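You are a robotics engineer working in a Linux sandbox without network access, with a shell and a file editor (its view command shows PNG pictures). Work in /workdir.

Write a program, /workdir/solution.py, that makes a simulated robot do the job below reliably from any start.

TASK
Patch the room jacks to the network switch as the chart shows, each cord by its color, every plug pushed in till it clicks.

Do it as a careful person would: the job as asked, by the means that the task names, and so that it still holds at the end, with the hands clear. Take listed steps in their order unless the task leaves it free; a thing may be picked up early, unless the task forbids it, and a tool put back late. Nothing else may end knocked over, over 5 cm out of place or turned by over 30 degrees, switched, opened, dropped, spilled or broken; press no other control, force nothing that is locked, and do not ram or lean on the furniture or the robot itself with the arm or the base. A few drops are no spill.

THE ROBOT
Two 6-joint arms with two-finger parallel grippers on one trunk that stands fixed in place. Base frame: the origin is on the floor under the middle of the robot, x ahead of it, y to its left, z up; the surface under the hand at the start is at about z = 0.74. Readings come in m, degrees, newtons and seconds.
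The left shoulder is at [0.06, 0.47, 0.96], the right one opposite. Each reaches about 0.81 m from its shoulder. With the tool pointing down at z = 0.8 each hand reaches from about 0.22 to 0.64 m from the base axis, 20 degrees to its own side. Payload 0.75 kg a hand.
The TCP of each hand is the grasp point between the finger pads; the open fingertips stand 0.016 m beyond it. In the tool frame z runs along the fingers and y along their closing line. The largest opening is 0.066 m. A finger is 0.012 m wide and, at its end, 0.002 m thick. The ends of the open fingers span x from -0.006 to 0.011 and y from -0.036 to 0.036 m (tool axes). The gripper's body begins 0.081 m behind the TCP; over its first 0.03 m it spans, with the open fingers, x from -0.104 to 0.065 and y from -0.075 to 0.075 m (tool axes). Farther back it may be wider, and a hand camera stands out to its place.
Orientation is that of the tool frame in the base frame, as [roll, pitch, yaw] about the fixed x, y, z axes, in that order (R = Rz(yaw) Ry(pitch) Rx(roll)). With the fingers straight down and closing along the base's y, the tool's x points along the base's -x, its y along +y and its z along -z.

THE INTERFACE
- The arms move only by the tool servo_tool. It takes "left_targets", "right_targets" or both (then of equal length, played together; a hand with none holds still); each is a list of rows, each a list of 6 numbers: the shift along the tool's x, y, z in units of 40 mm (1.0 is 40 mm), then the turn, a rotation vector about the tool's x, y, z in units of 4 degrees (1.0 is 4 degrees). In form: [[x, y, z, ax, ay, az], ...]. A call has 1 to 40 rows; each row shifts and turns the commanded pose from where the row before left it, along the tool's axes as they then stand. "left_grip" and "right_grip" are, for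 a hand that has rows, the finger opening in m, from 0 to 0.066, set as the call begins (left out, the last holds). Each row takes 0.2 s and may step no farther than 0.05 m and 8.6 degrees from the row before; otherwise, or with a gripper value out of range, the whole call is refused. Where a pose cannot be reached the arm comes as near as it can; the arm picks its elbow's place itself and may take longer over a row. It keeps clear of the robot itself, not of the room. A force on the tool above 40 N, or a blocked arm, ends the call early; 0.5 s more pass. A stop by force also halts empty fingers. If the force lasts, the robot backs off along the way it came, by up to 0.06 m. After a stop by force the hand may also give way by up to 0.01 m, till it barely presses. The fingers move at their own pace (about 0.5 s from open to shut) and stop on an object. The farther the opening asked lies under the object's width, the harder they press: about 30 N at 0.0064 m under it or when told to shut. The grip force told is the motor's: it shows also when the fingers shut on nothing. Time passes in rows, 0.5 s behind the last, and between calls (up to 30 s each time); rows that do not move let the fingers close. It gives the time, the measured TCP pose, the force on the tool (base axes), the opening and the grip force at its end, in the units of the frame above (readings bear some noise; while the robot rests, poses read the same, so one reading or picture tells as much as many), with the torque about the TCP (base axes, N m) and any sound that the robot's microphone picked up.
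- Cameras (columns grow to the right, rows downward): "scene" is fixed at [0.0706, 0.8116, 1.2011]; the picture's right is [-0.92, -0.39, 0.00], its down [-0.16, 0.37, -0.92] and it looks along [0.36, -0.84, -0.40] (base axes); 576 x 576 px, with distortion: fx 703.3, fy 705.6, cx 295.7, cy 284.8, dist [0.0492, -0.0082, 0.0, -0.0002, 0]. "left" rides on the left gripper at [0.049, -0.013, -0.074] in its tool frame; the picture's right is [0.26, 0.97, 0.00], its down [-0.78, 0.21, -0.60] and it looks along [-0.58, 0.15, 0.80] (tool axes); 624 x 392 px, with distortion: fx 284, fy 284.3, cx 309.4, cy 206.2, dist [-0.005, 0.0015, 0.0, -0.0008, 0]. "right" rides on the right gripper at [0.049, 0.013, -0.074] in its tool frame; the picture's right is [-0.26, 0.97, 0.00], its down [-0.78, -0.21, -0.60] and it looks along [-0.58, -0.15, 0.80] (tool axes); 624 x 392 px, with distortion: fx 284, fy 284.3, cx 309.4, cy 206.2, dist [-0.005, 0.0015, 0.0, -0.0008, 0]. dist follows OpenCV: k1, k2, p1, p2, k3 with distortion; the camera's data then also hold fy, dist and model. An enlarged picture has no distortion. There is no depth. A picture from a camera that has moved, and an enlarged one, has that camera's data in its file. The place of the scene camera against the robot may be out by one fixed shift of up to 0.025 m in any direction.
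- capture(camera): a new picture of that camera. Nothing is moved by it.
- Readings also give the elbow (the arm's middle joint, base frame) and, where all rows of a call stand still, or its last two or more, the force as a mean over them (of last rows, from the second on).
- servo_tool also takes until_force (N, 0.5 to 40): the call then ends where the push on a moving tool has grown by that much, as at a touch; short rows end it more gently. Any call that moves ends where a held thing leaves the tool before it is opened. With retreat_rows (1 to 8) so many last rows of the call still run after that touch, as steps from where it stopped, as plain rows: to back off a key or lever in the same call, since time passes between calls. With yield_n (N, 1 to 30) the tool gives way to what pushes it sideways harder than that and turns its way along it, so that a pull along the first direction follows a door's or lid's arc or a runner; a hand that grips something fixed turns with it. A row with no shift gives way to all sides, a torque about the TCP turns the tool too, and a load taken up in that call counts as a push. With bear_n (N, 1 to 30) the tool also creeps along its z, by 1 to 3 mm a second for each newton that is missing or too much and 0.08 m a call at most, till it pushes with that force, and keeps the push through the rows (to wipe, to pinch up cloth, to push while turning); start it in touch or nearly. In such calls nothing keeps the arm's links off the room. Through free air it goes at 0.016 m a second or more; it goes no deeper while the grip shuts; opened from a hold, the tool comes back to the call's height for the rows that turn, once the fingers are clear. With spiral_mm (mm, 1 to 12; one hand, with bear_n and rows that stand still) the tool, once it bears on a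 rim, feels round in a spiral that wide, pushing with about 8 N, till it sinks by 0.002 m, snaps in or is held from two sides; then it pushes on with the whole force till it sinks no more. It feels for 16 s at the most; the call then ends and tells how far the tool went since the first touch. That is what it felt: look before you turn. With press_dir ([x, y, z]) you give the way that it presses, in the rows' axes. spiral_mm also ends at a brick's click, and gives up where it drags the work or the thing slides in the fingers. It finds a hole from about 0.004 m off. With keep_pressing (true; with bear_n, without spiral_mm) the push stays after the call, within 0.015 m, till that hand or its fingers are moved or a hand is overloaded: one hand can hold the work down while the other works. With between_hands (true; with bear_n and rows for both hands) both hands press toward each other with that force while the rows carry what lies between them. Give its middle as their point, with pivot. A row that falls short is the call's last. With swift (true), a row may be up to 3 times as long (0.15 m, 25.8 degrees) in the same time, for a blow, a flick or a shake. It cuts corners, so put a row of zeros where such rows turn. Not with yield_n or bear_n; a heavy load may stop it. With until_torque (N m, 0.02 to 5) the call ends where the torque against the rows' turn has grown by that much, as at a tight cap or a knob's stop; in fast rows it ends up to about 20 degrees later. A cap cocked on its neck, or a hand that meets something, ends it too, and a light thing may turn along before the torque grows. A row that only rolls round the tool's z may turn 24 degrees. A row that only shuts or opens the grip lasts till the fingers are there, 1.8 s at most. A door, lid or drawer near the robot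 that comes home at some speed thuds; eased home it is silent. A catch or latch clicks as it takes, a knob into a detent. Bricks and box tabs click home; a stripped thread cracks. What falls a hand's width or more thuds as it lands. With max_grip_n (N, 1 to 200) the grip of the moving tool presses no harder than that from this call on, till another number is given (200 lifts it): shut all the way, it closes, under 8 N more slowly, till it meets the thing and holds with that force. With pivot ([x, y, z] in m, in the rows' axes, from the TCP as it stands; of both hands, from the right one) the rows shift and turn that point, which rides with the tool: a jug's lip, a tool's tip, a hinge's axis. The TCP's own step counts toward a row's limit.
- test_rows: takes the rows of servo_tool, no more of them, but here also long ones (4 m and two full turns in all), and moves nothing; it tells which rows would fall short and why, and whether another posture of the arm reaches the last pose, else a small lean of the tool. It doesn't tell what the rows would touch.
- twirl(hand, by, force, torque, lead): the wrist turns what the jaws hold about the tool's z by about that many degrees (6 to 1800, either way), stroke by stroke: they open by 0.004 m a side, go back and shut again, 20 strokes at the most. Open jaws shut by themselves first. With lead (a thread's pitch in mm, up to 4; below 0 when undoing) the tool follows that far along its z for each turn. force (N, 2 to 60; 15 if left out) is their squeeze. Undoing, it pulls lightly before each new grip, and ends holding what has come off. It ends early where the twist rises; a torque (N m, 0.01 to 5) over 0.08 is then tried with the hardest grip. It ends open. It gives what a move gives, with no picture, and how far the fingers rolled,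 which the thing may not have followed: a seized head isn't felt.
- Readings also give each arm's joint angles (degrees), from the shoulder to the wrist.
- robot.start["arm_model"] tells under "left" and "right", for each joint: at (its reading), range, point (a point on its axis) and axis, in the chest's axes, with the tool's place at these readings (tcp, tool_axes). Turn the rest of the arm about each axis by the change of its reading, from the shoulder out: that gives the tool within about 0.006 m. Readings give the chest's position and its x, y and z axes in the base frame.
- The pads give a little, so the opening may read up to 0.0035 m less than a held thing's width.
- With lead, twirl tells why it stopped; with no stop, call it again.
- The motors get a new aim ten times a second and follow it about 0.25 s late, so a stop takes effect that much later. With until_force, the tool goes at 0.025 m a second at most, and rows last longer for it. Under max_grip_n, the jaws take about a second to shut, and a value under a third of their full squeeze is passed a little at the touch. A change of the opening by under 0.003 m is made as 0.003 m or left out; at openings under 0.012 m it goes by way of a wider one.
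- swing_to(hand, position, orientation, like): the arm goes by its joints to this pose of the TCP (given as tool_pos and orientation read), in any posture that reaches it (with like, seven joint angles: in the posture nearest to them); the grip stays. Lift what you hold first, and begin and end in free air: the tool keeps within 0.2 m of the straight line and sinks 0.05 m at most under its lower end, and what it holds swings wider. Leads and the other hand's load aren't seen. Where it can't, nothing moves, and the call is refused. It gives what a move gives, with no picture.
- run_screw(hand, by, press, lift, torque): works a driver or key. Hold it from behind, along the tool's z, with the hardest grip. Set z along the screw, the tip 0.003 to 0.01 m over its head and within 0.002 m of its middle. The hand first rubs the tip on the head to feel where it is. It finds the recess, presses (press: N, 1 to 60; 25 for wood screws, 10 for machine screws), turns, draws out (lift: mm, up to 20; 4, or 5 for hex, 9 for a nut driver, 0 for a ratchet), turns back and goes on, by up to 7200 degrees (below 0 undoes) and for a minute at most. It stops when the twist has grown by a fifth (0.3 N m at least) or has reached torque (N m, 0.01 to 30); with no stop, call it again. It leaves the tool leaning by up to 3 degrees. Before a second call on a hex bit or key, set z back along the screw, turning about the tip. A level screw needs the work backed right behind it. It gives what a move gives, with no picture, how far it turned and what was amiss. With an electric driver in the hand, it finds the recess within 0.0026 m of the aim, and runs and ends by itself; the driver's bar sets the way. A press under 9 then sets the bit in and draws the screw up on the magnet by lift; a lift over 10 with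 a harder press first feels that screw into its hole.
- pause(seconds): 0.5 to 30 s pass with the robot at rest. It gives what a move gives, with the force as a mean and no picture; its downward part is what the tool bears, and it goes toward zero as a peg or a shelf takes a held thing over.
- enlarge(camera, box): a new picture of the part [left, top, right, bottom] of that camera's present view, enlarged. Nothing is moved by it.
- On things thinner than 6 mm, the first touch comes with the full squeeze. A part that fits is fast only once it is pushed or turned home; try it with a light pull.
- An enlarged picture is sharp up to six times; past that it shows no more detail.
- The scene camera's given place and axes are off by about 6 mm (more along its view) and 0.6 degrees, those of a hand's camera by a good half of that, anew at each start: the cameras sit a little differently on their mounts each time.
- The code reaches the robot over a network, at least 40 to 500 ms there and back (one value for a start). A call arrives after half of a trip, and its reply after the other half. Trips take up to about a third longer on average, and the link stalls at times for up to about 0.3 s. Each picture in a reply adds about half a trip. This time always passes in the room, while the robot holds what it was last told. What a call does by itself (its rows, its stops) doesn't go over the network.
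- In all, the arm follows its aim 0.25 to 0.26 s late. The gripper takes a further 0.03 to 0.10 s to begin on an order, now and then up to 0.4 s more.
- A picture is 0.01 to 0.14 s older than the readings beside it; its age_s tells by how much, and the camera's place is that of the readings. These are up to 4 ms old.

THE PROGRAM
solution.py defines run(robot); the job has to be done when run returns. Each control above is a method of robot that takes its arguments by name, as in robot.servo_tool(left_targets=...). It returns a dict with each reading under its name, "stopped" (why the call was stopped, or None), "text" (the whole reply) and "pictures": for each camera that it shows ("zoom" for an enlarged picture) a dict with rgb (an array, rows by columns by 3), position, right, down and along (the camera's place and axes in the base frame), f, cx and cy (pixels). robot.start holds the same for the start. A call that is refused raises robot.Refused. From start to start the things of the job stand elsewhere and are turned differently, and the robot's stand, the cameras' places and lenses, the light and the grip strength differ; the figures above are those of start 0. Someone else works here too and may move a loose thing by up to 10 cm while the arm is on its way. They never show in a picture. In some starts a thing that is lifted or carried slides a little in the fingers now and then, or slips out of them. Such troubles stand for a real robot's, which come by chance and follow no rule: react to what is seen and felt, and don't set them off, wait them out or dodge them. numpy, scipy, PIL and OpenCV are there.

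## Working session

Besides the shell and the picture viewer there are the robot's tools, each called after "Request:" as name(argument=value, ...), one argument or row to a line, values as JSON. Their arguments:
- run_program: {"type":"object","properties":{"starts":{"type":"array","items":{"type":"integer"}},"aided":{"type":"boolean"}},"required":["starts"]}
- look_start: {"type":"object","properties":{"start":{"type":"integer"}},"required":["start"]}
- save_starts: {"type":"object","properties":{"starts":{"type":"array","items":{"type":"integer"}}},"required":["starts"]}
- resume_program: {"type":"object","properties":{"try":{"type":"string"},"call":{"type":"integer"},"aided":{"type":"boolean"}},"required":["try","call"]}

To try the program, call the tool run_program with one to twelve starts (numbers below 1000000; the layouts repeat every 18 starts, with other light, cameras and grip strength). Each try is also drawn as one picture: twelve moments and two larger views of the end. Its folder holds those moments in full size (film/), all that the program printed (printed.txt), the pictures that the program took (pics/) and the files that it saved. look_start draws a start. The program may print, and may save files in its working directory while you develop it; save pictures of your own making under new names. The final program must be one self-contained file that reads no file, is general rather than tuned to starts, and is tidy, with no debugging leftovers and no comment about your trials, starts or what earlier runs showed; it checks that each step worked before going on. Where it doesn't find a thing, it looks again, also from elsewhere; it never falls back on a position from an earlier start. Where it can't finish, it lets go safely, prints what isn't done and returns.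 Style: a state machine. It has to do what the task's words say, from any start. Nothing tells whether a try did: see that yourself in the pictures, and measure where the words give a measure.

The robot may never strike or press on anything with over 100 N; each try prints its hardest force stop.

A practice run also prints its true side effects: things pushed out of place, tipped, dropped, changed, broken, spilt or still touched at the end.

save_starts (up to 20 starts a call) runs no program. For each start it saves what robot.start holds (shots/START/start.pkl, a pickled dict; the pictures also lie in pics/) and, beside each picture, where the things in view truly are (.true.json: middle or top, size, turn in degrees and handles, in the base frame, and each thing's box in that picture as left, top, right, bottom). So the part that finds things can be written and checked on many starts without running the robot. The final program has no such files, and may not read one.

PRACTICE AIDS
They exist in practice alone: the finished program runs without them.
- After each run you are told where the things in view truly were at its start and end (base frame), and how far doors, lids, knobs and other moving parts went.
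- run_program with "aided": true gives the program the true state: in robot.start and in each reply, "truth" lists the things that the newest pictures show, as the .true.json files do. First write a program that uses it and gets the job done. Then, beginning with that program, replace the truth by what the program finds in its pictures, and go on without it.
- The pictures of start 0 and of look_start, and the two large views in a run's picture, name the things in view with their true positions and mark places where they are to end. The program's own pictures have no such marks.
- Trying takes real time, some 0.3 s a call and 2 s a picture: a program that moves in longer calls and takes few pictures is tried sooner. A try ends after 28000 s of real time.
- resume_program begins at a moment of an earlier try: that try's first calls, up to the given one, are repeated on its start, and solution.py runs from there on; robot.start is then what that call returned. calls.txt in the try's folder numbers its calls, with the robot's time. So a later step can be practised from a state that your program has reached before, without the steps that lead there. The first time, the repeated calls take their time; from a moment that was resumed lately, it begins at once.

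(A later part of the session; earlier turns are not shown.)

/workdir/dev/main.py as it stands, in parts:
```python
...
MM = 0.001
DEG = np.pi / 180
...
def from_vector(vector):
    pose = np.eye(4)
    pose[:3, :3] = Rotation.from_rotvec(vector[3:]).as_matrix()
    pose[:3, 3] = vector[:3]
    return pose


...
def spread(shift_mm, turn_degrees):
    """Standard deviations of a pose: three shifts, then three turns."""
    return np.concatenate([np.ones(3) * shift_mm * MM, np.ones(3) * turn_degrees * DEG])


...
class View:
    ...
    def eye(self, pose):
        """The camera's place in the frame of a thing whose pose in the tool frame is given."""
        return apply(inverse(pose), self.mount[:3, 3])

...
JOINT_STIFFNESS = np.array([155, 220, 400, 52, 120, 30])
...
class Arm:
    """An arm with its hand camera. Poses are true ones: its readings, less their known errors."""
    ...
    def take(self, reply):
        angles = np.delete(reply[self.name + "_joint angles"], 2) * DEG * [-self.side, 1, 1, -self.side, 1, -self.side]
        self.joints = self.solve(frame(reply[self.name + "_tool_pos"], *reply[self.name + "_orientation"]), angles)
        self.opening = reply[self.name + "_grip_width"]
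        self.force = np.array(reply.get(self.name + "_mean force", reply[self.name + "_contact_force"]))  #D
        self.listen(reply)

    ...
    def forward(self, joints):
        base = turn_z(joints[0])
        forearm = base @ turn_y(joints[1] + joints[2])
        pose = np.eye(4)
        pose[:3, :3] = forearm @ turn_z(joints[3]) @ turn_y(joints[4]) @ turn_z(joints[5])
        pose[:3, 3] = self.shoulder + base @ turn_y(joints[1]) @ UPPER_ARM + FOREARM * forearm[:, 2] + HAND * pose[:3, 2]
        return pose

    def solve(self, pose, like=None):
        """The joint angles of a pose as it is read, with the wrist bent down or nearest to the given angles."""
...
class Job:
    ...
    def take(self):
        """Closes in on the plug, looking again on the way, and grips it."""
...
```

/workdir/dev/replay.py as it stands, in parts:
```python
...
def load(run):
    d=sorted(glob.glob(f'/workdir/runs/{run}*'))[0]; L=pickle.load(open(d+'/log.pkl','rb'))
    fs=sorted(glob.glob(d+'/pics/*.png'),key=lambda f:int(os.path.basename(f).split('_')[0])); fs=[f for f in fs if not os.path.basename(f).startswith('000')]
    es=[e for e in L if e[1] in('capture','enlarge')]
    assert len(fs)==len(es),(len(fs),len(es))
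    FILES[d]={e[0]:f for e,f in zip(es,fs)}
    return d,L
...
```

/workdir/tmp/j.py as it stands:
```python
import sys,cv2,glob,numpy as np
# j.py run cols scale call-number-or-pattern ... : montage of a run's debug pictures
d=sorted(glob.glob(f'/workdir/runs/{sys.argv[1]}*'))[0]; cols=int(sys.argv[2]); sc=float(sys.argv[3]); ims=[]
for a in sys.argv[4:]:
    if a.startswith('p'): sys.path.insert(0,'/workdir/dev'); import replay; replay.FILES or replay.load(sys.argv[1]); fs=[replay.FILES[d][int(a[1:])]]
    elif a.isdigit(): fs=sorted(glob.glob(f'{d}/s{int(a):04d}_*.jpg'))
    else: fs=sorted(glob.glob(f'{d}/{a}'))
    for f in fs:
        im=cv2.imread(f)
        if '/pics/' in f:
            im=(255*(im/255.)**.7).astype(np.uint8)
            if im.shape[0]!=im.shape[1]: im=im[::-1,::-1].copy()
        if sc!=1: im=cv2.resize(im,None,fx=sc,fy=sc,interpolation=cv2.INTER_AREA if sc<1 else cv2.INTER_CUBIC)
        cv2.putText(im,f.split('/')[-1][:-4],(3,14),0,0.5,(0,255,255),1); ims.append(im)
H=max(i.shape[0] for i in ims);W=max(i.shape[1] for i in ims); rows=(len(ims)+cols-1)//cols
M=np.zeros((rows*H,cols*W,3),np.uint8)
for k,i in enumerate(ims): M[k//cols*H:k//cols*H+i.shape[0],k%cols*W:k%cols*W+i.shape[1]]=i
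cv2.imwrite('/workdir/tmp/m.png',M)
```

```bash
cd /workdir && cat > tmp/u2.py <<'E'
import sys; sys.path.insert(0,'/workdir/dev')
from main import *
import pickle, replay
np.set_printoptions(precision=2,suppress=True,linewidth=220)
def jac(a,q):
    T=a.forward(q); J=[]
    for ax in np.eye(6):
        U=a.forward(q+1e-5*ax); J.append(np.r_[(U-T)[:3,3],Rotation.from_matrix(U[:3,:3]@T[:3,:3].T).as_rotvec()]/1e-5)
    return np.array(J).T
def series(run,name):
    d,L=replay.load(run)
    a=Arm.__new__(Arm); a.name=name; a.side=1 if name=='left' else -1; st=L[0][3]
    a.shoulder=np.add(st["chest position"], st["arm_model"][name]["point"][1]).round(2); a.clicked=False
    a.take(st); C=a.forward(a.joints); out=[]
    for e in L:
        if e[1]!='servo_tool' or name+'_targets' not in e[2]: continue
        r=e[3]; a.take(r); C0=C
        for row in e[2][name+'_targets']: C=C@from_vector(np.array(row)*spread(40,4))
        if r['stopped']: C=a.forward(a.joints); continue
        qc=a.solve(C,a.joints); J=jac(a,a.joints)
        w=-np.r_[a.force,r[name+'_torque']]
        out.append(dict(n=e[0],q=a.joints.copy(),qc=qc,J=J,tau=J.T@w,step=(C-C0)[:3,3],rows=len(e[2][name+'_targets']),w=w))
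    return out
if __name__=='__main__':
    S=series(sys.argv[1],'left')
    for s in S[int(sys.argv[2]):int(sys.argv[3])]:
        lag=(s['qc']-s['q']); res=lag-s['tau']/JOINT_STIFFNESS
        print(s['n'],s['rows'],'step',(s['step']/MM).round(1),'lag',lag/DEG,'tau',s['tau'],'res',res/DEG,'cart',(s['J']@res)/spread(1,1))
E
python3 tmp/u2.py 008 20 60
```

```text
22 2 step [-0.4 -0.5  0. ] lag [-0.13  0.31  0.01 -0.5  -0.06  0.43] tau [-0.8   1.1   0.42 -0.14 -0.14  0.07] res [ 0.16  0.02 -0.05 -0.35  0.01  0.29] cart [ 0.35  0.67 -0.27 -0.04  0.18  0.15]
23 2 step [-0.4 -0.5  0. ] lag [-0.17  0.29  0.   -0.73 -0.09  0.58] tau [-0.53  1.25  0.13 -0.02 -0.39  0.08] res [ 0.03 -0.04 -0.02 -0.71  0.09  0.43] cart [-1.    0.13 -0.36 -0.09  0.37  0.17]
24 2 step [-0.4 -0.5  0. ] lag [-0.11  0.28 -0.01 -0.74 -0.05  0.72] tau [-0.75  1.04 -0.34 -0.04 -0.5   0.04] res [ 0.17  0.01  0.04 -0.7   0.19  0.65] cart [-0.64  1.64 -0.99  0.18  0.45  0.17]
25 2 step [-0.4 -0.5  0. ] lag [-0.03  0.2   0.11 -0.73 -0.21  0.74] tau [-0.6   0.41 -0.29 -0.12 -0.11 -0.06] res [ 0.19  0.1   0.16 -0.59 -0.16  0.86] cart [-0.79  1.3  -2.03  0.19  0.47 -0.23]
26 2 step [-0.4 -0.5 -0. ] lag [-0.1   0.2   0.09 -0.75 -0.2   0.78] tau [-0.95  0.15 -0.93 -0.1  -0.46 -0.07] res [ 0.26  0.16  0.23 -0.64  0.02  0.92] cart [-1.04  2.72 -2.96  0.46  0.62 -0.1 ]
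27 2 step [-0.4 -0.5 -0. ] lag [-0.15  0.24  0.08 -0.02 -0.25 -0.07] tau [-0.58 -0.07 -1.94  0.18 -0.9  -0.02] res [ 0.07  0.26  0.36 -0.22  0.18 -0.03] cart [-2.01  3.06 -3.96  0.5   0.56  0.33]
28 2 step [-0.4 -0.5  0. ] lag [-0.24  0.26  0.05  0.   -0.14 -0.1 ] tau [-0.79 -0.27 -1.92  0.13 -0.92 -0.04] res [ 0.05  0.32  0.33 -0.14  0.3  -0.03] cart [-1.96  3.35 -4.27  0.67  0.56  0.32]
29 2 step [0.4 0.5 0. ] lag [-0.17  0.25  0.09  0.03 -0.16 -0.13] tau [-0.7   0.46 -1.19  0.01 -0.77 -0.02] res [ 0.09  0.13  0.26  0.02  0.21 -0.1 ] cart [-0.92  2.73 -2.3   0.43  0.28  0.27]
30 2 step [0.4 0.5 0. ] lag [-0.04  0.21  0.12  0.   -0.22 -0.16] tau [-0.02  0.12 -0.19 -0.   -0.09 -0.02] res [-0.04  0.18  0.15  0.   -0.18 -0.11] cart [-0.92  0.14 -2.05  0.04  0.19 -0.03]
31 2 step [0.4 0.5 0. ] lag [-0.01  0.22  0.16  0.22 -0.25 -0.57] tau [ 0.    0.16 -0.89  0.08 -0.49 -0.05] res [-0.01  0.18  0.28  0.13 -0.02 -0.47] cart [-1.25  1.57 -2.6   0.16  0.23  0.3 ]
32 2 step [ 0.4  0.5 -0. ] lag [ 0.06  0.2   0.17  0.21 -0.24 -0.57] tau [-0.12  0.48 -0.53  0.11 -0.58  0.04] res [ 0.1   0.07  0.24  0.09  0.04 -0.64] cart [-0.52  2.07 -1.67 -0.    0.16  0.63]
33 2 step [0.4 0.5 0. ] lag [ 0.1   0.19  0.17 -0.32 -0.21  0.27] tau [0.37 0.85 0.43 0.03 0.02 0.04] res [-0.04 -0.03  0.11 -0.35 -0.23  0.2 ] cart [-1.11 -0.6  -0.61 -0.2   0.21 -0.08]
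34 2 step [0.4 0.5 0. ] lag [ 0.17  0.19  0.15 -0.34 -0.19  0.29] tau [-0.05  0.39 -0.14  0.03 -0.25  0.01] res [ 0.19  0.09  0.17 -0.37 -0.07  0.26] cart [-0.55  1.7  -1.84  0.08  0.37  0.17]
35 2 step [0.4 0.5 0. ] lag [ 0.07  0.18  0.14 -0.36 -0.19  0.34] tau [0.88 1.16 0.99 0.08 0.2  0.08] res [-0.25 -0.12 -0.   -0.44 -0.29  0.18] cart [-1.63 -2.78  0.57 -0.47  0.12 -0.24]
36 2 step [-0.3  0.3 -1.9] lag [-0.02  0.43  0.12 -0.03 -0.21  0.07] tau [ 0.63  0.76 -0.95  0.21 -0.63 -0.04] res [-0.25  0.23  0.26 -0.26  0.09  0.14] cart [-3.07  0.33 -3.29  0.38  0.48 -0.15]
37 2 step [-0.3  0.4 -1.9] lag [-0.08  0.64  0.16 -0.02 -0.19  0.01] tau [-0.23  1.54 -0.01  0.01 -0.78  0.07] res [ 0.01  0.24  0.17 -0.04  0.19 -0.12] cart [-1.12  1.83 -2.68  0.39  0.32  0.23]
38 2 step [-0.3  0.4 -1.8] lag [-0.06  0.56  0.04 -0.89 -0.07  0.67] tau [-0.46  0.96 -0.58  0.08 -0.56  0.05] res [ 0.11  0.31  0.13 -0.98  0.19  0.58] cart [-2.14  2.11 -3.9   0.3   0.86  0.37]
39 2 step [-0.3  0.4 -1.8] lag [-0.09  0.53  0.06 -0.67 -0.06  0.46] tau [-0.4   1.31 -0.21 -0.05 -0.41 -0.01] res [ 0.06  0.19  0.09 -0.62  0.14  0.47] cart [-1.45  1.36 -2.46  0.26  0.55  0.14]
40 2 step [-0.3  0.4 -1.8] lag [-0.08  0.62  0.12 -0.27 -0.14  0.18] tau [-0.72  0.65 -0.97 -0.06 -0.52 -0.05] res [ 0.19  0.45  0.26 -0.21  0.11  0.28] cart [-1.23  3.36 -4.81  0.66  0.6   0.14]
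41 2 step [-0.3  0.4 -1.8] lag [-0.06  0.67  0.05 -0.41 -0.11  0.32] tau [-0.21  1.54  0.45 -0.01 -0.35  0.11] res [ 0.02  0.27 -0.02 -0.4   0.06  0.12] cart [-0.89  0.49 -2.27  0.1   0.39  0.22]
42 2 step [-0.3  0.4 -1.8] lag [-0.07  0.67  0.07 -0.5  -0.1   0.37] tau [-0.44  0.63 -0.72 -0.09 -0.49 -0.08] res [ 0.09  0.51  0.18 -0.4   0.13  0.52] cart [-1.75  2.5  -5.01  0.68  0.7  -0.02]
43 2 step [ 0.3 -0.4  1.8] lag [-0.09  0.43  0.08 -0.14 -0.13  0.05] tau [-0.64  0.57 -1.64  0.13 -0.79 -0.01] res [ 0.14  0.28  0.31 -0.28  0.25  0.07] cart [-1.67  3.59 -3.87  0.56  0.58  0.39]
44 2 step [ 0.3 -0.4  1.8] lag [-0.05  0.14  0.16 -0.19 -0.48  0.11] tau [-0.96  0.13 -1.3   0.08 -0.62  0.03] res [ 0.31  0.1   0.34 -0.27 -0.19  0.05] cart [-0.6   2.96 -2.66  0.07  0.42  0.37]
45 2 step [ 0.3 -0.4  1.8] lag [-0.05 -0.08  0.11 -0.35 -0.4   0.34] tau [-0.3   0.18 -0.59  0.07 -0.28  0.02] res [ 0.06 -0.13  0.2  -0.43 -0.27  0.3 ] cart [-1.05  0.08 -0.39 -0.24  0.25 -0.03]
46 2 step [ 0.3 -0.4  1.8] lag [-0.06 -0.34  0.1  -0.48 -0.07  0.28] tau [-0.34 -0.97 -1.39  0.12 -0.27 -0.05] res [ 0.07 -0.09  0.29 -0.61  0.06  0.38] cart [-1.92  1.78 -1.37  0.1   0.48  0.19]
47 2 step [ 0.3 -0.4  1.8] lag [-0.04 -0.61  0.18 -0.29 -0.28  0.2 ] tau [ 0.28 -0.47  1.29 -0.15  0.76  0.01] res [-0.14 -0.49 -0.01 -0.13 -0.65  0.18] cart [ 0.13 -3.86  3.68 -0.91 -0.36 -0.53]
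48 2 step [ 0.3 -0.4  1.9] lag [-0.06 -0.86  0.18 -0.08 -0.25  0.09] tau [-0.6  -1.51 -0.76 -0.01  0.19 -0.04] res [ 0.16 -0.46  0.29 -0.07 -0.34  0.17] cart [ 0.14  0.53  2.   -0.38 -0.13 -0.1 ]
49 2 step [ 0.3 -0.3  1.9] lag [-0.06 -1.07  0.2  -0.42 -0.4   0.45] tau [-0.21 -1.27  0.54  0.01  0.54  0.09] res [ 0.02 -0.74  0.12 -0.44 -0.66  0.27] cart [ 0.13 -2.76  4.62 -1.11 -0.27 -0.23]
50 2 step [ 0.3 -0.3  1.9] lag [-0.05 -1.31  0.22 -0.38 -0.44  0.41] tau [ 0.19 -2.48 -0.78  0.19  0.55 -0.01] res [-0.11 -0.66  0.33 -0.59 -0.7   0.43] cart [-1.81 -2.58  2.84 -0.92  0.01 -0.42]
51 2 step [ 0.3 -0.3  1.9] lag [-0.08 -1.5   0.2  -0.33 -0.35 -0.02] tau [ 0.76 -1.69  1.66 -0.03  1.21  0.06] res [-0.36 -1.06 -0.03 -0.3  -0.93 -0.13] cart [-0.19 -7.13  7.9  -1.83 -0.71 -0.49]
52 2 step [ 0.3 -0.3  1.9] lag [-0.05 -1.53  0.2  -0.44 -0.4   0.02] tau [ 0.65 -2.29  0.86 -0.08  1.08 -0.08] res [-0.29 -0.94  0.08 -0.35 -0.91  0.17] cart [-0.64 -5.9   6.39 -1.52 -0.51 -0.63]
53 2 step [ 0.3 -0.3  1.9] lag [-0.08 -1.65  0.17 -0.46 -0.3   0.05] tau [ 0.41 -2.74 -0.25  0.28  1.03  0.07] res [-0.24 -0.94  0.21 -0.77 -0.79 -0.08] cart [-1.77 -4.63  5.32 -1.64 -0.18 -0.02]
54 2 step [ 0.3 -0.3  1.9] lag [-0.04 -1.5   0.23 -0.48 -0.4   0.29] tau [ 0.75 -1.26  2.49 -0.22  1.42  0.03] res [-0.32 -1.17 -0.13 -0.24 -1.08  0.22] cart [ 0.63 -7.95  9.36 -1.91 -0.89 -0.88]
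55 2 step [ 0.3 -0.3  1.9] lag [-0.02 -1.56  0.17 -0.66 -0.33  0.5 ] tau [ 0.42 -1.31  2.39 -0.35  1.5  -0.03] res [-0.17 -1.22 -0.17 -0.27 -1.05  0.56] cart [ 1.48 -7.25  9.92 -1.79 -0.93 -1.  ]
56 2 step [ 0.3 -0.3  1.9] lag [ 0.   -1.62  0.22 -0.39 -0.42  0.2 ] tau [ 0.72 -2.11  1.19  0.03  1.43  0.03] res [-0.27 -1.07  0.05 -0.42 -1.11  0.14] cart [-0.38 -6.7   7.57 -1.85 -0.61 -0.65]
57 2 step [-0.3  0.3 -1.9] lag [-0.   -1.27  0.17 -0.83 -0.32  0.71] tau [ 0.47 -1.09  2.99 -0.33  1.61  0.07] res [-0.18 -0.98 -0.26 -0.47 -1.08  0.59] cart [ 1.16 -7.5   8.38 -1.79 -0.72 -0.91]
58 2 step [-0.3  0.3 -1.9] lag [-0.02 -0.99  0.15 -0.64 -0.28  0.62] tau [ 0.82 -1.    2.4  -0.25  1.39 -0.  ] res [-0.32 -0.73 -0.2  -0.36 -0.94  0.62] cart [ 0.05 -7.21  6.28 -1.36 -0.56 -1.09]
59 2 step [-0.3  0.3 -1.9] lag [-0.01 -0.75  0.16 -0.48 -0.34  0.24] tau [ 0.65 -0.62  1.56 -0.21  0.86 -0.04] res [-0.25 -0.59 -0.07 -0.26 -0.75  0.32] cart [-0.26 -5.27  4.63 -1.1  -0.41 -0.73]
60 2 step [-0.3  0.3 -1.9] lag [-0.03 -0.48  0.13 -0.47 -0.28  0.31] tau [ 0.2  -0.16  0.97 -0.06  0.39  0.04] res [-0.1  -0.44 -0.01 -0.41 -0.47  0.24] cart [-0.38 -3.    3.03 -0.81 -0.14 -0.27]
61 2 step [-0.3  0.3 -1.9] lag [ 0.01 -0.24  0.12 -0.68 -0.32  0.61] tau [-0.58 -0.05 -1.07  0.09 -0.36  0.01] res [ 0.22 -0.23  0.28 -0.77 -0.15  0.6 ] cart [-1.11  1.62 -0.42 -0.17  0.44  0.15]
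```

```bash
cd /workdir && cat > tmp/u3.py <<'E'
from u2 import *
S=series(sys.argv[1],'left'); p=None
for s in S[int(sys.argv[2]):int(sys.argv[3])]:
    if p: print(s['n'],s['rows'],'step',(s['step']/MM).round(1),'dqc',(s['qc']-p['qc'])/DEG,'dq',(s['q']-p['q'])/DEG,'lag',(s['qc']-s['q'])/DEG,'cart',(s['J']@(s['qc']-s['q']))/spread(1,1))
    p=s
print(p['q']/DEG)
E
cd tmp; python3 u3.py 008 2 36; sed -n 1,60p ../dev/e4.py | head -70
```

```text
5 2 step [0. 0. 0.] dqc [0. 0. 0. 0. 0. 0.] dq [ 0.04 -0.    0.04 -0.16 -0.08  0.24] lag [-0.25  0.6   0.46  0.11 -0.35 -0.25] cart [-3.45  0.35 -6.56  0.41  0.58 -0.27]
6 2 step [0. 0. 0.] dqc [-0.  0.  0. -0.  0.  0.] dq [-0.05  0.1  -0.06  0.08  0.09 -0.12] lag [-0.2   0.5   0.51  0.03 -0.44 -0.14] cart [-3.45  0.46 -6.16  0.33  0.58 -0.32]
7 2 step [0. 0. 0.] dqc [ 0.  0.  0.  0.  0. -0.] dq [-0.    0.02  0.05  0.06 -0.05 -0.08] lag [-0.2   0.48  0.47 -0.03 -0.39 -0.06] cart [-3.36  0.36 -5.85  0.33  0.58 -0.32]
8 2 step [0.4 0.5 0. ] dqc [ 0.08  0.    0.    0.    0.   -0.  ] dq [-0.    0.01  0.04  0.05 -0.04 -0.06] lag [-0.12  0.47  0.42 -0.08 -0.36 -0.  ] cart [-2.89  0.74 -5.65  0.33  0.58 -0.24]
9 2 step [0.4 0.5 0. ] dqc [ 0.08  0.   -0.   -0.    0.    0.  ] dq [ 0.04  0.02 -0.05 -0.21  0.02  0.21] lag [-0.07  0.45  0.48  0.13 -0.38 -0.21] cart [-2.51  1.22 -5.55  0.33  0.48 -0.16]
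10 2 step [ 0.4  0.5 -0. ] dqc [ 0.08  0.   -0.    0.   -0.    0.  ] dq [ 0.2   0.    0.15  0.09 -0.31  0.05] lag [-0.19  0.45  0.32  0.04 -0.06 -0.26] cart [-2.75  0.79 -4.95  0.41  0.48 -0.03]
11 2 step [ 0.4  0.5 -0. ] dqc [ 0.08  0.    0.    0.   -0.   -0.  ] dq [-0.03  0.05  0.    0.08  0.08 -0.11] lag [-0.09  0.41  0.32 -0.04 -0.14 -0.15] cart [-2.27  1.07 -4.65  0.33  0.48  0.  ]
12 2 step [ 0.4  0.5 -0. ] dqc [ 0.08  0.    0.    0.   -0.   -0.  ] dq [-0.01 -0.02  0.05  0.04 -0.02 -0.06] lag [ 0.01  0.42  0.27 -0.08 -0.12 -0.1 ] cart [-1.7   1.45 -4.54  0.33  0.48  0.08]
13 2 step [0.4 0.5 0. ] dqc [ 0.08  0.   -0.    0.    0.    0.  ] dq [-0.04  0.04  0.15  0.77  0.03 -0.74] lag [ 0.12  0.39  0.11 -0.85 -0.15  0.65] cart [-1.73  1.04 -4.25  0.16  0.78  0.06]
14 2 step [ 0.4  0.5 -0. ] dqc [ 0.08  0.    0.    0.   -0.   -0.  ] dq [ 0.02 -0.03  0.11  0.06 -0.11  0.03] lag [ 0.19  0.42  0.01 -0.91 -0.03  0.62] cart [-1.16  1.32 -4.04  0.16  0.78  0.24]
15 2 step [-0.4 -0.5  0. ] dqc [-0.08  0.   -0.   -0.    0.    0.  ] dq [ 0.05  0.01  0.01 -0.16 -0.02  0.16] lag [ 0.06  0.41 -0.   -0.75 -0.01  0.46] cart [-1.43  0.64 -3.74  0.15  0.68  0.16]
16 2 step [-0.4 -0.5  0. ] dqc [-0.08  0.    0.    0.   -0.   -0.  ] dq [-0.03  0.04 -0.05 -0.34  0.1   0.18] lag [ 0.01  0.37  0.05 -0.41 -0.11  0.28] cart [-1.21  0.26 -3.33  0.15  0.48 -0.02]
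17 2 step [-0.4 -0.5  0. ] dqc [-0.08 -0.    0.   -0.    0.    0.  ] dq [ 0.01  0.    0.02  0.02 -0.02 -0.02] lag [-0.08  0.37  0.02 -0.43 -0.09  0.3 ] cart [-1.58 -0.32 -3.23  0.15  0.48 -0.1 ]
18 2 step [-0.4 -0.5 -0. ] dqc [-0.08 -0.    0.    0.    0.   -0.  ] dq [ 0.01  0.02 -0.05 -0.21  0.03  0.2 ] lag [-0.17  0.35  0.08 -0.22 -0.12  0.11] cart [-1.85 -0.69 -3.13  0.15  0.38 -0.18]
19 2 step [-0.4 -0.5  0. ] dqc [-0.08  0.    0.    0.   -0.   -0.  ] dq [-0.02  0.01  0.    0.02 -0.   -0.04] lag [-0.23  0.33  0.07 -0.24 -0.12  0.15] cart [-2.13 -1.07 -3.03  0.15  0.38 -0.26]
20 2 step [-0.4 -0.5  0. ] dqc [-0.08  0.    0.    0.    0.    0.  ] dq [-0.18  0.05 -0.01  0.05  0.01 -0.31] lag [-0.13  0.28  0.08 -0.29 -0.13  0.45] cart [-1.71 -0.53 -2.73  0.24  0.38 -0.39]
21 2 step [-0.4 -0.5  0. ] dqc [-0.08  0.   -0.   -0.    0.    0.  ] dq [-0.05 -0.01  0.03  0.21 -0.01 -0.05] lag [-0.16  0.29  0.05 -0.5  -0.12  0.5 ] cart [-2.08 -0.9  -2.84  0.16  0.48 -0.32]
22 2 step [-0.4 -0.5  0. ] dqc [-0.08  0.    0.   -0.    0.    0.  ] dq [-0.11 -0.02  0.03  0.   -0.05  0.07] lag [-0.13  0.31  0.01 -0.5  -0.06  0.43] cart [-1.86 -0.67 -2.83  0.16  0.48 -0.2 ]
23 2 step [-0.4 -0.5  0. ] dqc [-0.08 -0.    0.    0.    0.   -0.  ] dq [-0.04  0.02  0.01  0.23  0.03 -0.15] lag [-0.17  0.29  0.   -0.73 -0.09  0.58] cart [-2.33 -1.14 -2.84  0.07  0.58 -0.23]
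24 2 step [-0.4 -0.5  0. ] dqc [-0.08 -0.    0.   -0.    0.   -0.  ] dq [-0.14  0.01  0.02  0.01 -0.04 -0.14] lag [-0.11  0.28 -0.01 -0.74 -0.05  0.72] cart [-2.01 -0.71 -2.74  0.16  0.58 -0.26]
25 2 step [-0.4 -0.5  0. ] dqc [-0.08 -0.    0.   -0.    0.    0.  ] dq [-0.16  0.08 -0.13 -0.01  0.16 -0.02] lag [-0.03  0.2   0.11 -0.73 -0.21  0.74] cart [-1.99 -0.28 -2.74  0.07  0.58 -0.29]
26 2 step [-0.4 -0.5 -0. ] dqc [-0.08  0.   -0.   -0.    0.    0.  ] dq [-0.01  0.    0.02  0.02 -0.01 -0.04] lag [-0.1   0.2   0.09 -0.75 -0.2   0.78] cart [-2.27 -0.75 -2.64  0.07  0.58 -0.37]
27 2 step [-0.4 -0.5 -0. ] dqc [-0.08  0.    0.    0.   -0.   -0.  ] dq [-0.03 -0.04  0.01 -0.73  0.05  0.85] lag [-0.15  0.24  0.08 -0.02 -0.25 -0.07] cart [-1.24 -1.02 -2.13 -0.02  0.18 -0.2 ]
28 2 step [-0.4 -0.5  0. ] dqc [-0.08 -0.    0.   -0.    0.    0.  ] dq [ 0.02 -0.02  0.03 -0.02 -0.11  0.03] lag [-0.24  0.26  0.05  0.   -0.14 -0.1 ] cart [-1.62 -1.29 -2.13  0.07  0.18 -0.23]
29 2 step [0.4 0.5 0. ] dqc [ 0.08 -0.    0.    0.   -0.   -0.  ] dq [ 0.    0.01 -0.04 -0.03  0.02  0.04] lag [-0.17  0.25  0.09  0.03 -0.16 -0.13] cart [-1.34 -0.72 -2.23  0.07  0.18 -0.15]
30 2 step [0.4 0.5 0. ] dqc [ 0.08  0.    0.    0.    0.   -0.  ] dq [-0.04  0.03 -0.03  0.03  0.07  0.03] lag [-0.04  0.21  0.12  0.   -0.22 -0.16] cart [-0.87 -0.15 -2.13 -0.02  0.18 -0.02]
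31 2 step [0.4 0.5 0. ] dqc [ 0.08  0.    0.    0.   -0.    0.  ] dq [ 0.05 -0.   -0.04 -0.22  0.03  0.41] lag [-0.01  0.22  0.16  0.22 -0.25 -0.57] cart [-0.49  0.22 -2.13 -0.11  0.08  0.21]
32 2 step [ 0.4  0.5 -0. ] dqc [ 0.08  0.    0.    0.    0.   -0.  ] dq [ 0.01  0.02 -0.01  0.01 -0.01 -0.  ] lag [ 0.06  0.2   0.17  0.21 -0.24 -0.57] cart [-0.21  0.69 -2.03 -0.11  0.08  0.29]
33 2 step [0.4 0.5 0. ] dqc [ 0.08  0.    0.    0.   -0.   -0.  ] dq [ 0.04  0.01 -0.01  0.52 -0.02 -0.84] lag [ 0.1   0.19  0.17 -0.32 -0.21  0.27] cart [-0.93  0.86 -2.54  0.07  0.38 -0.03]
34 2 step [0.4 0.5 0. ] dqc [ 0.08 -0.    0.    0.    0.    0.  ] dq [ 0.01  0.    0.02  0.02 -0.02 -0.02] lag [ 0.17  0.19  0.15 -0.34 -0.19  0.29] cart [-0.56  1.23 -2.43  0.07  0.38  0.05]
35 2 step [0.4 0.5 0. ] dqc [ 0.08 -0.    0.    0.    0.   -0.  ] dq [ 0.17  0.01  0.01  0.02 -0.   -0.05] lag [ 0.07  0.18  0.14 -0.36 -0.19  0.34] cart [-0.98  0.6  -2.33  0.07  0.38 -0.07]
36 2 step [-0.3  0.3 -1.9] dqc [ 0.    0.25 -0.   -0.    0.    0.  ] dq [ 0.09  0.    0.01 -0.33  0.03  0.27] lag [-0.02  0.43  0.12 -0.03 -0.21  0.07] cart [-1.08  0.34 -3.79  0.25  0.35 -0.17]
37 2 step [-0.3  0.4 -1.9] dqc [-0.    0.25  0.    0.   -0.   -0.  ] dq [ 0.06  0.04 -0.04 -0.01 -0.03  0.06] lag [-0.08  0.64  0.16 -0.02 -0.19  0.01] cart [-1.78  0.58 -5.54  0.44  0.51 -0.17]
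[-48.44  15.86 116.53  41.55  34.41 -80.42]

def find_panel(arms):
    arm = arms[0]
    for y in (0.15, 0.3, 0.0):
        arm.travel(leaning((0.32, y, 0.90), 0, 40), rest=2)
        view = arm.look(); tool = arm.pose
        rows = jack_rows(view, tool); note('rows', [(len(r), b) for r, b in rows]); snap('find', view)
        for places, blue in rows:
            if len(places) == len(SWITCH_JACKS if blue else ROOM_JACKS):
                seen = panel_from_row(view, tool, places, blue)
                seen, share, n = fit_pose([view], lambda v, p: panel_outline(v, range(11)), seen, spread(15, 4), (2, 1.2, .6, .3))
                note('panel', rpy(tool @ seen), share, n)
                if share > 0.6: return arm, seen
def see_panel(arm, cal, wide=14, zoom=None, empty=range(11)):
    view = arm.look(); P = inverse(arm.pose) @ cal.panel; views = [view]
    if zoom is not None: views.append(arm.look_closely(view, apply(P, zoom)))
    P = best_shift(view, jack_edges(view, empty, 2 * MM), P, grid([-8, 0, 8], np.arange(-wide, wide + .1, .75), np.arange(-wide, wide + .1, .75)) * MM)
    P, share, n = fit_pose(views, lambda v, p: panel_outline(v, empty), P, spread(15, 4), (2, 1.2, .6, .3))
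    note('see', arm.name, rpy(arm.pose @ P), round(share, 2), n)
    snap('panel', views[-1], [(apply(P, np.vstack([e.points for e in panel_outline(view, empty)])), (0, 0, 255))])
    return P, share, views
def plugs_in(arm, cal, colour):
    view, tool = arm.look(), arm.pose; found = []
    for place in boot_places(view, tool, colour, (0.36, tool[1, 3]), (0.2, 0.35)):
        if apply(inverse(cal.panel), place)[0] > -5 * MM: continue
        pose, rating = match_plug(view, tool, colour, place, range(0, 360, 10))
        if rating < 0.45: continue
        close = arm.look_closely(view, apply(pose, corners([[-.045, -.02, -.01], [.025, .02, .01]])))
        pose, share = fit_plug([close], colour, pose, spread((5, 5, 5), (4, 4, 12)))
        rating = rate_plug(close, colour, pose, np.zeros((1, 3)))[0]
        note('plug', colour, rpy(tool @ pose), round(share, 2), round(rating, 2)); snap('plug', close, [(plugpts(close, pose), (0, 255, 255))])
        if rating > 0.65: found.append(level(tool @ pose))
    snap('scan', view)
    return found
def level(pose): return frame(pose[:3, 3], yaw=heading(pose))
def grasp_pose(pitch, back=4.5 * MM, above=1.0 * MM):
    tool = leaning((0, 0, 0), 0, pitch)
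    return shifted(tool, [-back - apply(tool, TIP_FRONT)[0], 0, BOOT[0, 2] + above - min(apply(tool, [TIP_FRONT, TIP_BACK])[:, 2])])
def see_plug(arm, colour, plug, wide):
    view, tool = arm.look(), arm.pose; pose = inverse(tool) @ plug
    close = arm.look_closely(view, apply(pose, corners([[-.04, -.012 - wide, -.01], [.02 + wide, .012 + wide, .01]])))
    steps = np.linspace(-wide, wide, 9); shifts = grid(steps, steps, steps)
    rating = rate_plug(view, colour, pose, shifts) - np.linalg.norm(shifts, axis=1)
    pose = shifted(pose, shifts[rating.argmax()])
    pose, share = fit_plug([close], colour, pose, spread((5, 5, 5), (2, 2, 10)))
    rating = rate_plug(close, colour, pose, np.zeros((1, 3)))[0]
    note('see plug', rpy(tool @ pose), round(share, 2), round(rating, 2)); snap('plug', close, [(plugpts(close, pose), (0, 255, 255))])
    return tool @ pose
def see_held(arm, colour, held, dev):
    view = arm.look()
    close = arm.look_closely(view, apply(held, corners([[-.036, -.012, -.01], [.018, .012, .01]])))
    pose, share = fit_plug([close], colour, held, dev, (2, 1))
    note('held', rpy(inverse(grasp_pose(30)) @ np.eye(4)) * 0 + rpy(grasp_pose(30) @ pose), round(share, 2), round(rate_plug(close, colour, pose, np.zeros((1, 3)))[0], 2)); snap('held', close, [(plugpts(close, pose), (0, 255, 255))]); snap('heldw', view)
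    return pose
def pick(arm, colour, plug, pitch):
    G = grasp_pose(pitch)
    arm.travel(shifted(plug @ G, (0, 0, 0.09)), shifted(plug @ G, (0, 0, 0.04)), grip=0.05)
    plug = level(see_plug(arm, colour, plug, 14 * MM))
    goal = shifted(plug @ G, (0, 0, 0.018)); arm.travel(goal, grip=0.03); arm.settle(goal, 2 * MM)
    plug = level(see_plug(arm, colour, plug, 4 * MM))
```

```bash
cd /workdir && for d in runs/016_start* runs/017_start*; do echo $d $(ls -l --time-style=+%T $d/s*.jpg 2>/dev/null | awk '{print $6}' | sort | sed -n '1p;$p' | tr '\n' ' ') $(stat -c %y $d/log.pkl | cut -c12-19) $(stat -c %y $d/film.png | cut -c12-19) $(wc -l < $d/calls.txt); done; nproc; free -g | head -2; python3 -c "import mujoco" 2>&1 | tail -1; python3 -c "import numba" 2>&1 | tail -1; which gcc g++ cc
```

```text
runs/016_start0 14:04:13 14:04:42 14:04:45 00:00:00 27
runs/016_start1 14:03:55 14:04:01 14:04:01 00:00:00 7
runs/016_start2 14:03:53 14:03:58 14:03:58 00:00:00 7
runs/016_start3 14:04:16 14:04:22 14:04:22 00:00:00 7
runs/016_start4 14:03:54 14:04:24 14:04:28 00:00:00 27
runs/016_start5 14:04:32 14:04:37 14:04:37 00:00:00 7
runs/016_start6 14:04:16 14:04:21 14:04:21 00:00:00 7
runs/016_start7 14:04:17 14:04:43 14:04:46 00:00:00 27
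runs/016_start8 14:03:51 14:04:25 14:04:28 00:00:00 31
runs/017_start10 14:05:14 14:05:18 14:05:18 00:00:00 7
runs/017_start11 14:05:14 14:05:46 14:05:49 00:00:00 29
runs/017_start12 14:05:14 14:05:41 14:05:43 00:00:00 27
runs/017_start13 14:05:29 14:05:59 14:06:02 00:00:00 27
runs/017_start14 14:05:29 14:05:52 14:05:54 00:00:00 27
runs/017_start15 14:05:39 14:05:44 14:05:44 00:00:00 7
runs/017_start16 14:05:10 14:05:14 14:05:14 00:00:00 7
runs/017_start17 14:05:26 14:05:31 14:05:31 00:00:00 7
runs/017_start9 14:05:29 14:05:59 14:06:02 00:00:00 31
2
               total        used        free      shared  buff/cache   available
Mem:               3           0           3           0           0           3
ModuleNotFoundError: No module named 'numba'which: no gcc in (/usr/local/sbin:/usr/local/bin:/usr/sbin:/usr/bin:/sbin:/bin)
which: no g++ in (/usr/local/sbin:/usr/local/bin:/usr/sbin:/usr/bin:/sbin:/bin)
which: no cc in (/usr/local/sbin:/usr/local/bin:/usr/sbin:/usr/bin:/sbin:/bin)
```

```bash
cd /workdir && python3 - <<'E'
import glob,json,numpy as np,cv2
# top-down sketch of all 18 layouts from the saved truth
import pickle
rows=[]
for s in range(18):
    T={}
    for f in glob.glob(f'shots/{s}/pics/*.true.json'):
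        J=json.load(open(f)); J=J if isinstance(J,list) else J.get('things',J)
        for t in J:
            T[(t['name'],tuple(np.round(t['centre'],2)))]=t
    if s==0: print(list(T.values())[0], list(T.values())[1])
    print(s,[(t['name'][0]+('c' if 'cord' in t['name'] else ''),int(t['centre'][0]*1000),int(t['centre'][1]*1000))+((int((t['yaw']+90+180)%360-180),) if 'cord' not in t['name'] else ()) for k,t in sorted(T.items()) if 'plug' in t['name'] or 'patch cord' in t['name']])
E
```

```text
{'name': 'blue patch cord', 'centre': [0.338, -0.068, 0.743], 'corners': [[0.316, 0.033, 0.746], [0.271, 0.008, 0.746], [0.358, -0.147, 0.742], [0.395, -0.128, 0.742]], 'top_z': 0.746} {'name': 'blue plug', 'centre': [0.263, 0.029, 0.746], 'size': [0.014, 0.013, 0.049], 'yaw': 21.0, 'tilt': 90, 'foot_top_z': [0.74, 0.753]}
0 [('bc', 338, -68), ('b', 263, 29, 111), ('b', 306, 53, 114), ('gc', 352, -78), ('g', 389, 40, 61), ('g', 431, 19, 61), ('rc', 307, 310), ('r', 361, 202, -51), ('r', 399, 222, -53), ('yc', 256, 265), ('y', 247, 138, -86), ('y', 293, 148, -80)]
1 [('bc', 354, -4), ('b', 329, 118, 90), ('b', 377, 118, 90), ('gc', 452, -35), ('g', 443, 89, 83), ('g', 491, 83, 83), ('rc', 491, 364), ('r', 434, 260, -118), ('r', 476, 238, -118), ('yc', 319, 311), ('y', 299, 188, -88), ('y', 347, 190, -88)]
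2 [('bc', 300, -211), ('b', 259, -93, 98), ('b', 307, -87, 98), ('gc', 426, -221), ('g', 363, -113, 109), ('g', 408, -97, 109), ('rc', 408, 169), ('r', 397, 45, -84), ('r', 444, 50, -84), ('yc', 282, 215), ('y', 254, 93, -92), ('y', 302, 91, -92)]
3 [('bc', 396, -31), ('b', 306, 57, 124), ('b', 340, 77, 130), ('gc', 419, -20), ('g', 394, 102, 88), ('g', 442, 103, 92), ('rc', 368, 303), ('r', 423, 198, -49), ('r', 459, 214, -54), ('yc', 391, 291), ('y', 311, 199, -117), ('y', 349, 172, -117)]
4 [('bc', 373, -132), ('b', 303, -28, 113), ('b', 344, -13, 113), ('gc', 414, -159), ('g', 414, -35, 82), ('g', 435, -39, 92), ('rc', 413, 244), ('r', 436, 122, -66), ('r', 493, 144, -65), ('yc', 487, 155), ('y', 446, 37, -96), ('y', 494, 31, -97)]
5 [('bc', 305, -141), ('b', 266, -23, 97), ('b', 313, -17, 97), ('gc', 402, -223), ('g', 348, -110, 105), ('g', 394, -98, 105), ('rc', 386, 226), ('r', 352, 106, -94), ('r', 400, 102, -94), ('yc', 294, 232), ('y', 247, 117, -102), ('y', 294, 107, -102)]
6 [('bc', 281, -104), ('b', 212, 4, 115), ('b', 244, 7, 121), ('gc', 313, -41), ('g', 317, 87, 77), ('g', 362, 69, 83), ('rc', 378, 315), ('r', 308, 212, -113), ('r', 352, 193, -113), ('yc', 216, 265), ('y', 204, 141, -85), ('y', 251, 146, -85)]
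7 [('bc', 263, 8), ('b', 222, 129, 98), ('b', 270, 129, 98), ('gc', 291, -118), ('g', 325, 2, 61), ('g', 359, -16, 66), ('rc', 404, 394), ('r', 338, 293, -120), ('r', 380, 269, -120), ('yc', 309, 269), ('y', 332, 161, -89), ('y', 380, 162, -89)]
8 [('bc', 258, -275), ('b', 247, -151, 84), ('b', 295, -157, 84), ('gc', 398, -307), ('g', 353, -191, 100), ('g', 400, -182, 100), ('rc', 341, 163), ('r', 344, 38, -78), ('r', 391, 49, -78), ('yc', 282, 57), ('y', 290, -67, -75), ('y', 337, -55, -75)]
9 [('bc', 294, -42), ('b', 265, 79, 93), ('b', 312, 81, 92), ('gc', 379, -150), ('g', 365, -26, 86), ('g', 413, -30, 86), ('rc', 358, 320), ('r', 379, 199, -71), ('r', 421, 212, -68), ('yc', 303, 340), ('y', 273, 217, -92), ('y', 310, 221, -101)]
10 [('bc', 239, -31), ('b', 251, 93, 74), ('b', 297, 80, 74), ('gc', 390, 14), ('g', 397, 138, 76), ('g', 444, 126, 76), ('rc', 406, 366), ('r', 393, 242, -85), ('r', 441, 246, -85), ('yc', 260, 299), ('y', 276, 176, -72), ('y', 321, 191, -72)]
11 [('bc', 314, -35), ('b', 324, 89, 74), ('b', 370, 76, 74), ('gc', 414, -62), ('g', 422, 62, 75), ('g', 469, 50, 75), ('rc', 440, 350), ('r', 441, 228, -84), ('r', 488, 233, -84), ('yc', 429, 450), ('y', 431, 326, -78), ('y', 478, 336, -78)]
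12 [('bc', 259, -94), ('b', 223, 25, 96), ('b', 271, 30, 96), ('gc', 357, 18), ('g', 346, 142, 84), ('g', 393, 137, 84), ('rc', 383, 366), ('r', 346, 249, -100), ('r', 393, 240, -100), ('yc', 293, 325), ('y', 243, 210, -103), ('y', 290, 200, -103)]
13 [('bc', 260, -199), ('b', 239, -76, 89), ('b', 287, -77, 89), ('gc', 447, -266), ('g', 359, -177, 123), ('g', 399, -151, 123), ('rc', 436, 196), ('r', 381, 84, -105), ('r', 427, 72, -105), ('yc', 343, 86), ('y', 319, -34, -94), ('y', 367, -37, -94)]
14 [('bc', 220, -191), ('b', 252, -71, 86), ('gc', 331, -160), ('g', 341, -35, 74), ('g', 387, -48, 74), ('rc', 293, 212), ('r', 300, 91, -74), ('r', 346, 97, -74), ('yc', 260, 149), ('y', 255, 24, -103)]
15 [('bc', 251, -197), ('b', 277, -76, 67), ('b', 321, -95, 67), ('gc', 408, -210), ('g', 378, -89, 93), ('g', 426, -87, 93), ('rc', 388, 163), ('r', 379, 39, -83), ('r', 427, 45, -83), ('yc', 259, 141), ('y', 282, 19, -69), ('y', 327, 36, -69)]
16 [('bc', 253, -286), ('b', 266, -163, 73), ('b', 312, -177, 73), ('gc', 392, -165), ('g', 328, -57, 110), ('g', 373, -41, 110), ('rc', 393, 199), ('r', 387, 74, -82), ('r', 434, 81, -82), ('yc', 281, 196), ('y', 254, 75, -92), ('y', 302, 73, -92)]
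17 [('bc', 331, -36), ('b', 322, 89, 83), ('b', 370, 83, 83), ('gc', 453, -104), ('g', 411, 14, 98), ('g', 459, 21, 98), ('rc', 433, 370), ('r', 434, 248, -77), ('r', 482, 253, -78), ('yc', 370, 419), ('y', 324, 296, -103), ('y', 370, 303, -108)]
```

```bash
cd /workdir && cp runs/022_start0/pics/{272,146,018,025}_*.png tmp/keep22/ 2>/dev/null; ls tmp/keep22; python3 tmp/j.py 022 3 0.9 'pics/272_left.png' 277 280 281 'pics/146_left.png' 151 'pics/018_right.png' 'pics/025_right.png' 'pics/057_left.png'
```

```text
146_left.pngTraceback (most recent call last):
  File "/workdir/tmp/j.py", line 5, in <module>
    if a.startswith('p'): sys.path.insert(0,'/workdir/dev'); import replay; replay.FILES or replay.load(sys.argv[1]); fs=[replay.FILES[d][int(a[1:])]]
                                                                                            ~~~~~~~~~~~^^^^^^^^^^^^^
  File "/workdir/dev/replay.py", line 6, in load
    d=sorted(glob.glob(f'/workdir/runs/{run}*'))[0]; L=pickle.load(open(d+'/log.pkl','rb'))
                                                                   ~~~~^^^^^^^^^^^^^^^^^^^
FileNotFoundError: [Errno 2] No such file or directory: '/workdir/runs/022_start0/log.pkl'
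```

View /workdir/tmp/m.png

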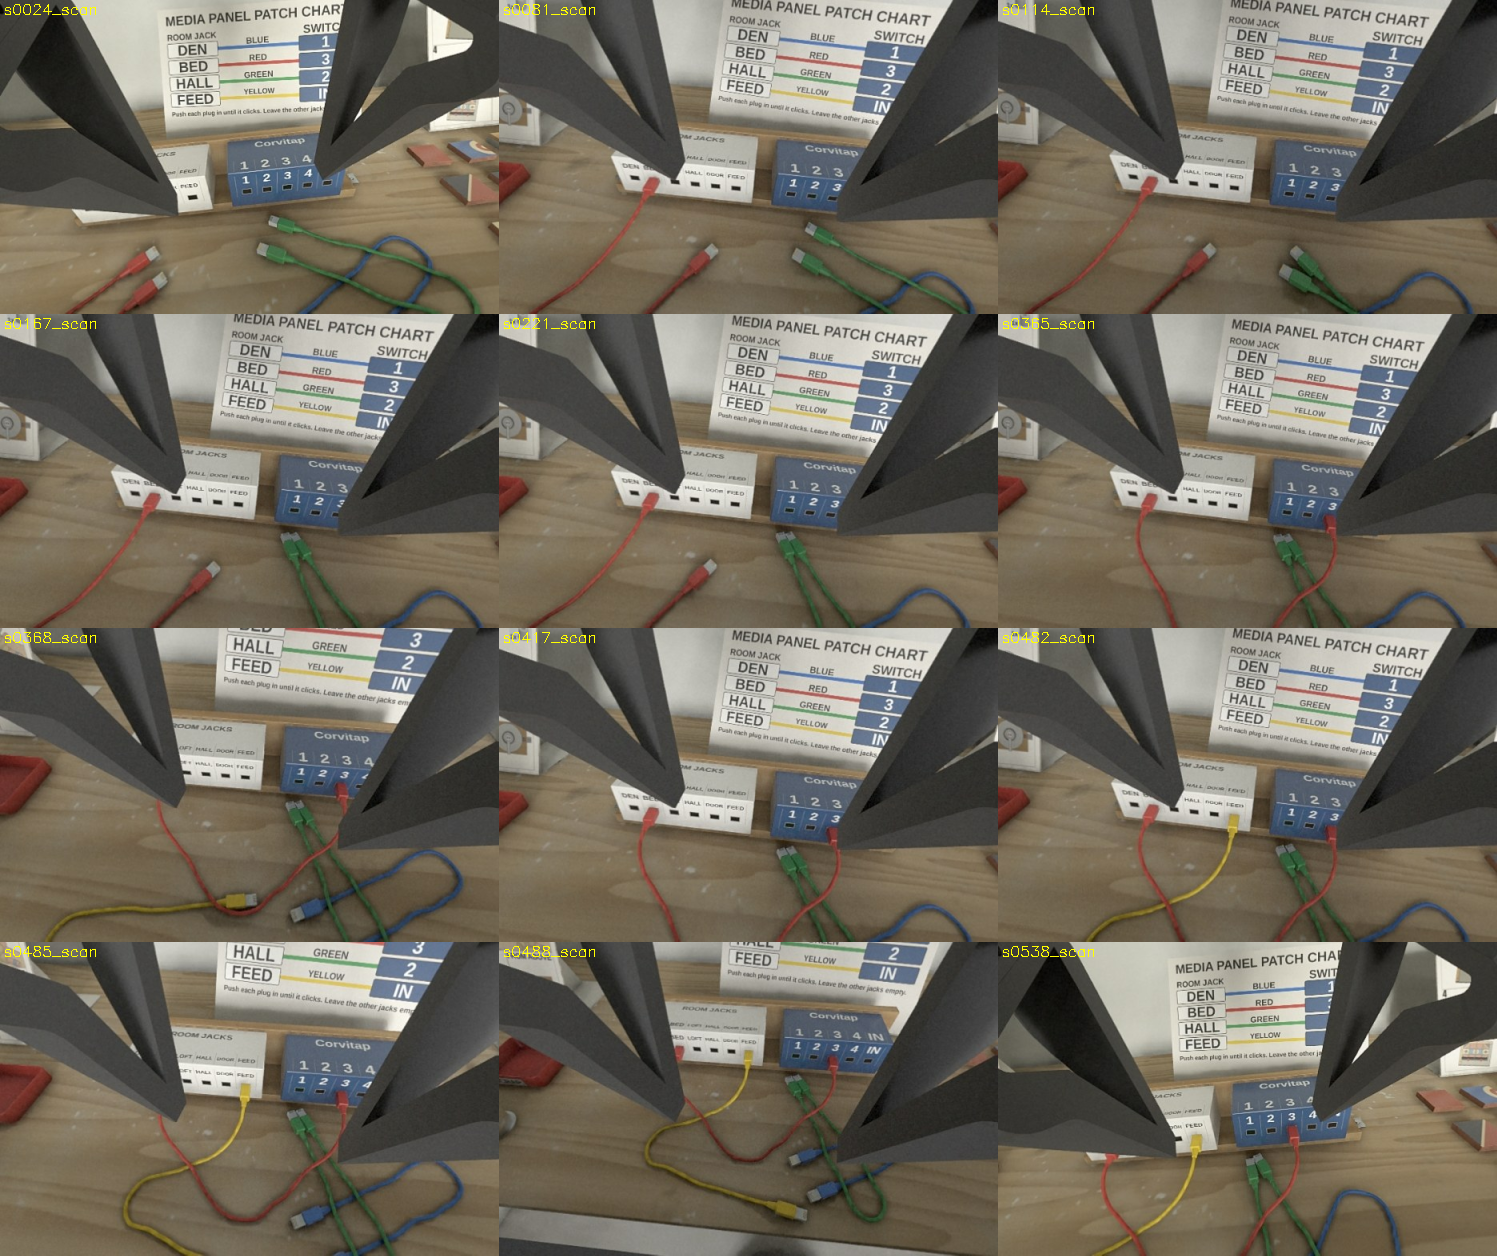

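```bash
cd /workdir && sed -i "s/if a.startswith('p'):/if a[0]=='p' and a[1:].isdigit():/" tmp/j.py && ls runs/022_start0/pics/*.png | sed 's/.*\///' | sort -n | sed -n '4,150p' | tr '\n' ' '; grep -c "capture\|enlarge" runs/022_start0/calls.txt; grep -n "capture\|enlarge" runs/022_start0/calls.txt | awk -F'[: ]' '$1==271||$1==145||$1==17||$1==24||$1==56{print NR, $0}'
```

```text
004_left.png 006_left.png 008_left.png 011_left.png 013_left.png 019_right.png 021_right.png 024_right.png 026_right.png 030_right.png 031_zoom.png 032_zoom.png 033_zoom.png 034_zoom.png 037_right.png 038_zoom.png 039_zoom.png 041_right.png 042_zoom.png 043_zoom.png 044_zoom.png 046_zoom.png 050_left.png 051_zoom.png 054_left.png 055_zoom.png 061_left.png 062_zoom.png 064_left.png 065_zoom.png 068_left.png 070_left.png 071_zoom.png 073_left.png 074_zoom.png 077_left.png 078_zoom.png 079_zoom.png 097_left.png 098_zoom.png 099_zoom.png 100_zoom.png 103_left.png 104_zoom.png 105_zoom.png 107_left.png 109_zoom.png 110_zoom.png 112_left.png 114_zoom.png 119_left.png 120_zoom.png 125_left.png 126_zoom.png 136_left.png 137_zoom.png 138_zoom.png 139_zoom.png 141_left.png 142_zoom.png 143_zoom.png 146_left.png 147_zoom.png 148_zoom.png 150_left.png 151_zoom.png 155_left.png 156_zoom.png 161_left.png 162_zoom.png 167_left.png 168_zoom.png 170_left.png 172_left.png 173_zoom.png 175_left.png 176_zoom.png 179_left.png 180_zoom.png 181_zoom.png 194_left.png 195_zoom.png 196_zoom.png 198_left.png 200_zoom.png 201_zoom.png 203_left.png 204_zoom.png 205_zoom.png 209_right.png 211_right.png 213_right.png 217_left.png 219_left.png 221_left.png 225_right.png 227_right.png 229_right.png 230_zoom.png 234_left.png 235_zoom.png 240_left.png 241_zoom.png 246_left.png 247_zoom.png 254_left.png 255_zoom.png 256_zoom.png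 258_left.png 259_zoom.png 260_zoom.png 262_left.png 263_zoom.png 265_zoom.png 268_right.png 270_right.png 273_right.png 276_left.png 278_left.png 280_left.png 284_right.png 285_zoom.png 287_right.png 289_right.png 293_left.png 294_zoom.png 297_left.png 298_zoom.png 302_left.png 303_zoom.png 305_left.png 306_zoom.png 308_left.png 310_left.png 311_zoom.png 314_left.png 315_zoom.png 317_left.png 318_zoom.png 319_zoom.png 328_left.png 329_zoom.png 331_left.png 332_zoom.png 334_left.png 335_zoom.png 336_zoom.png 7128
7 17:17 33.2 s capture
10 24:24 43.5 s capture
31 56:56 78.5 s capture
73 145:145 175.6 s capture
133 271:271 354.5 s capture
```

```bash
cd /workdir && python3 tmp/j.py 022 3 0.9 'pics/308_left.png' 277 280 281 'pics/170_left.png' 151 'pics/021_right.png' 'pics/030_right.png' 'pics/068_left.png'
```

```text
(no output)
```

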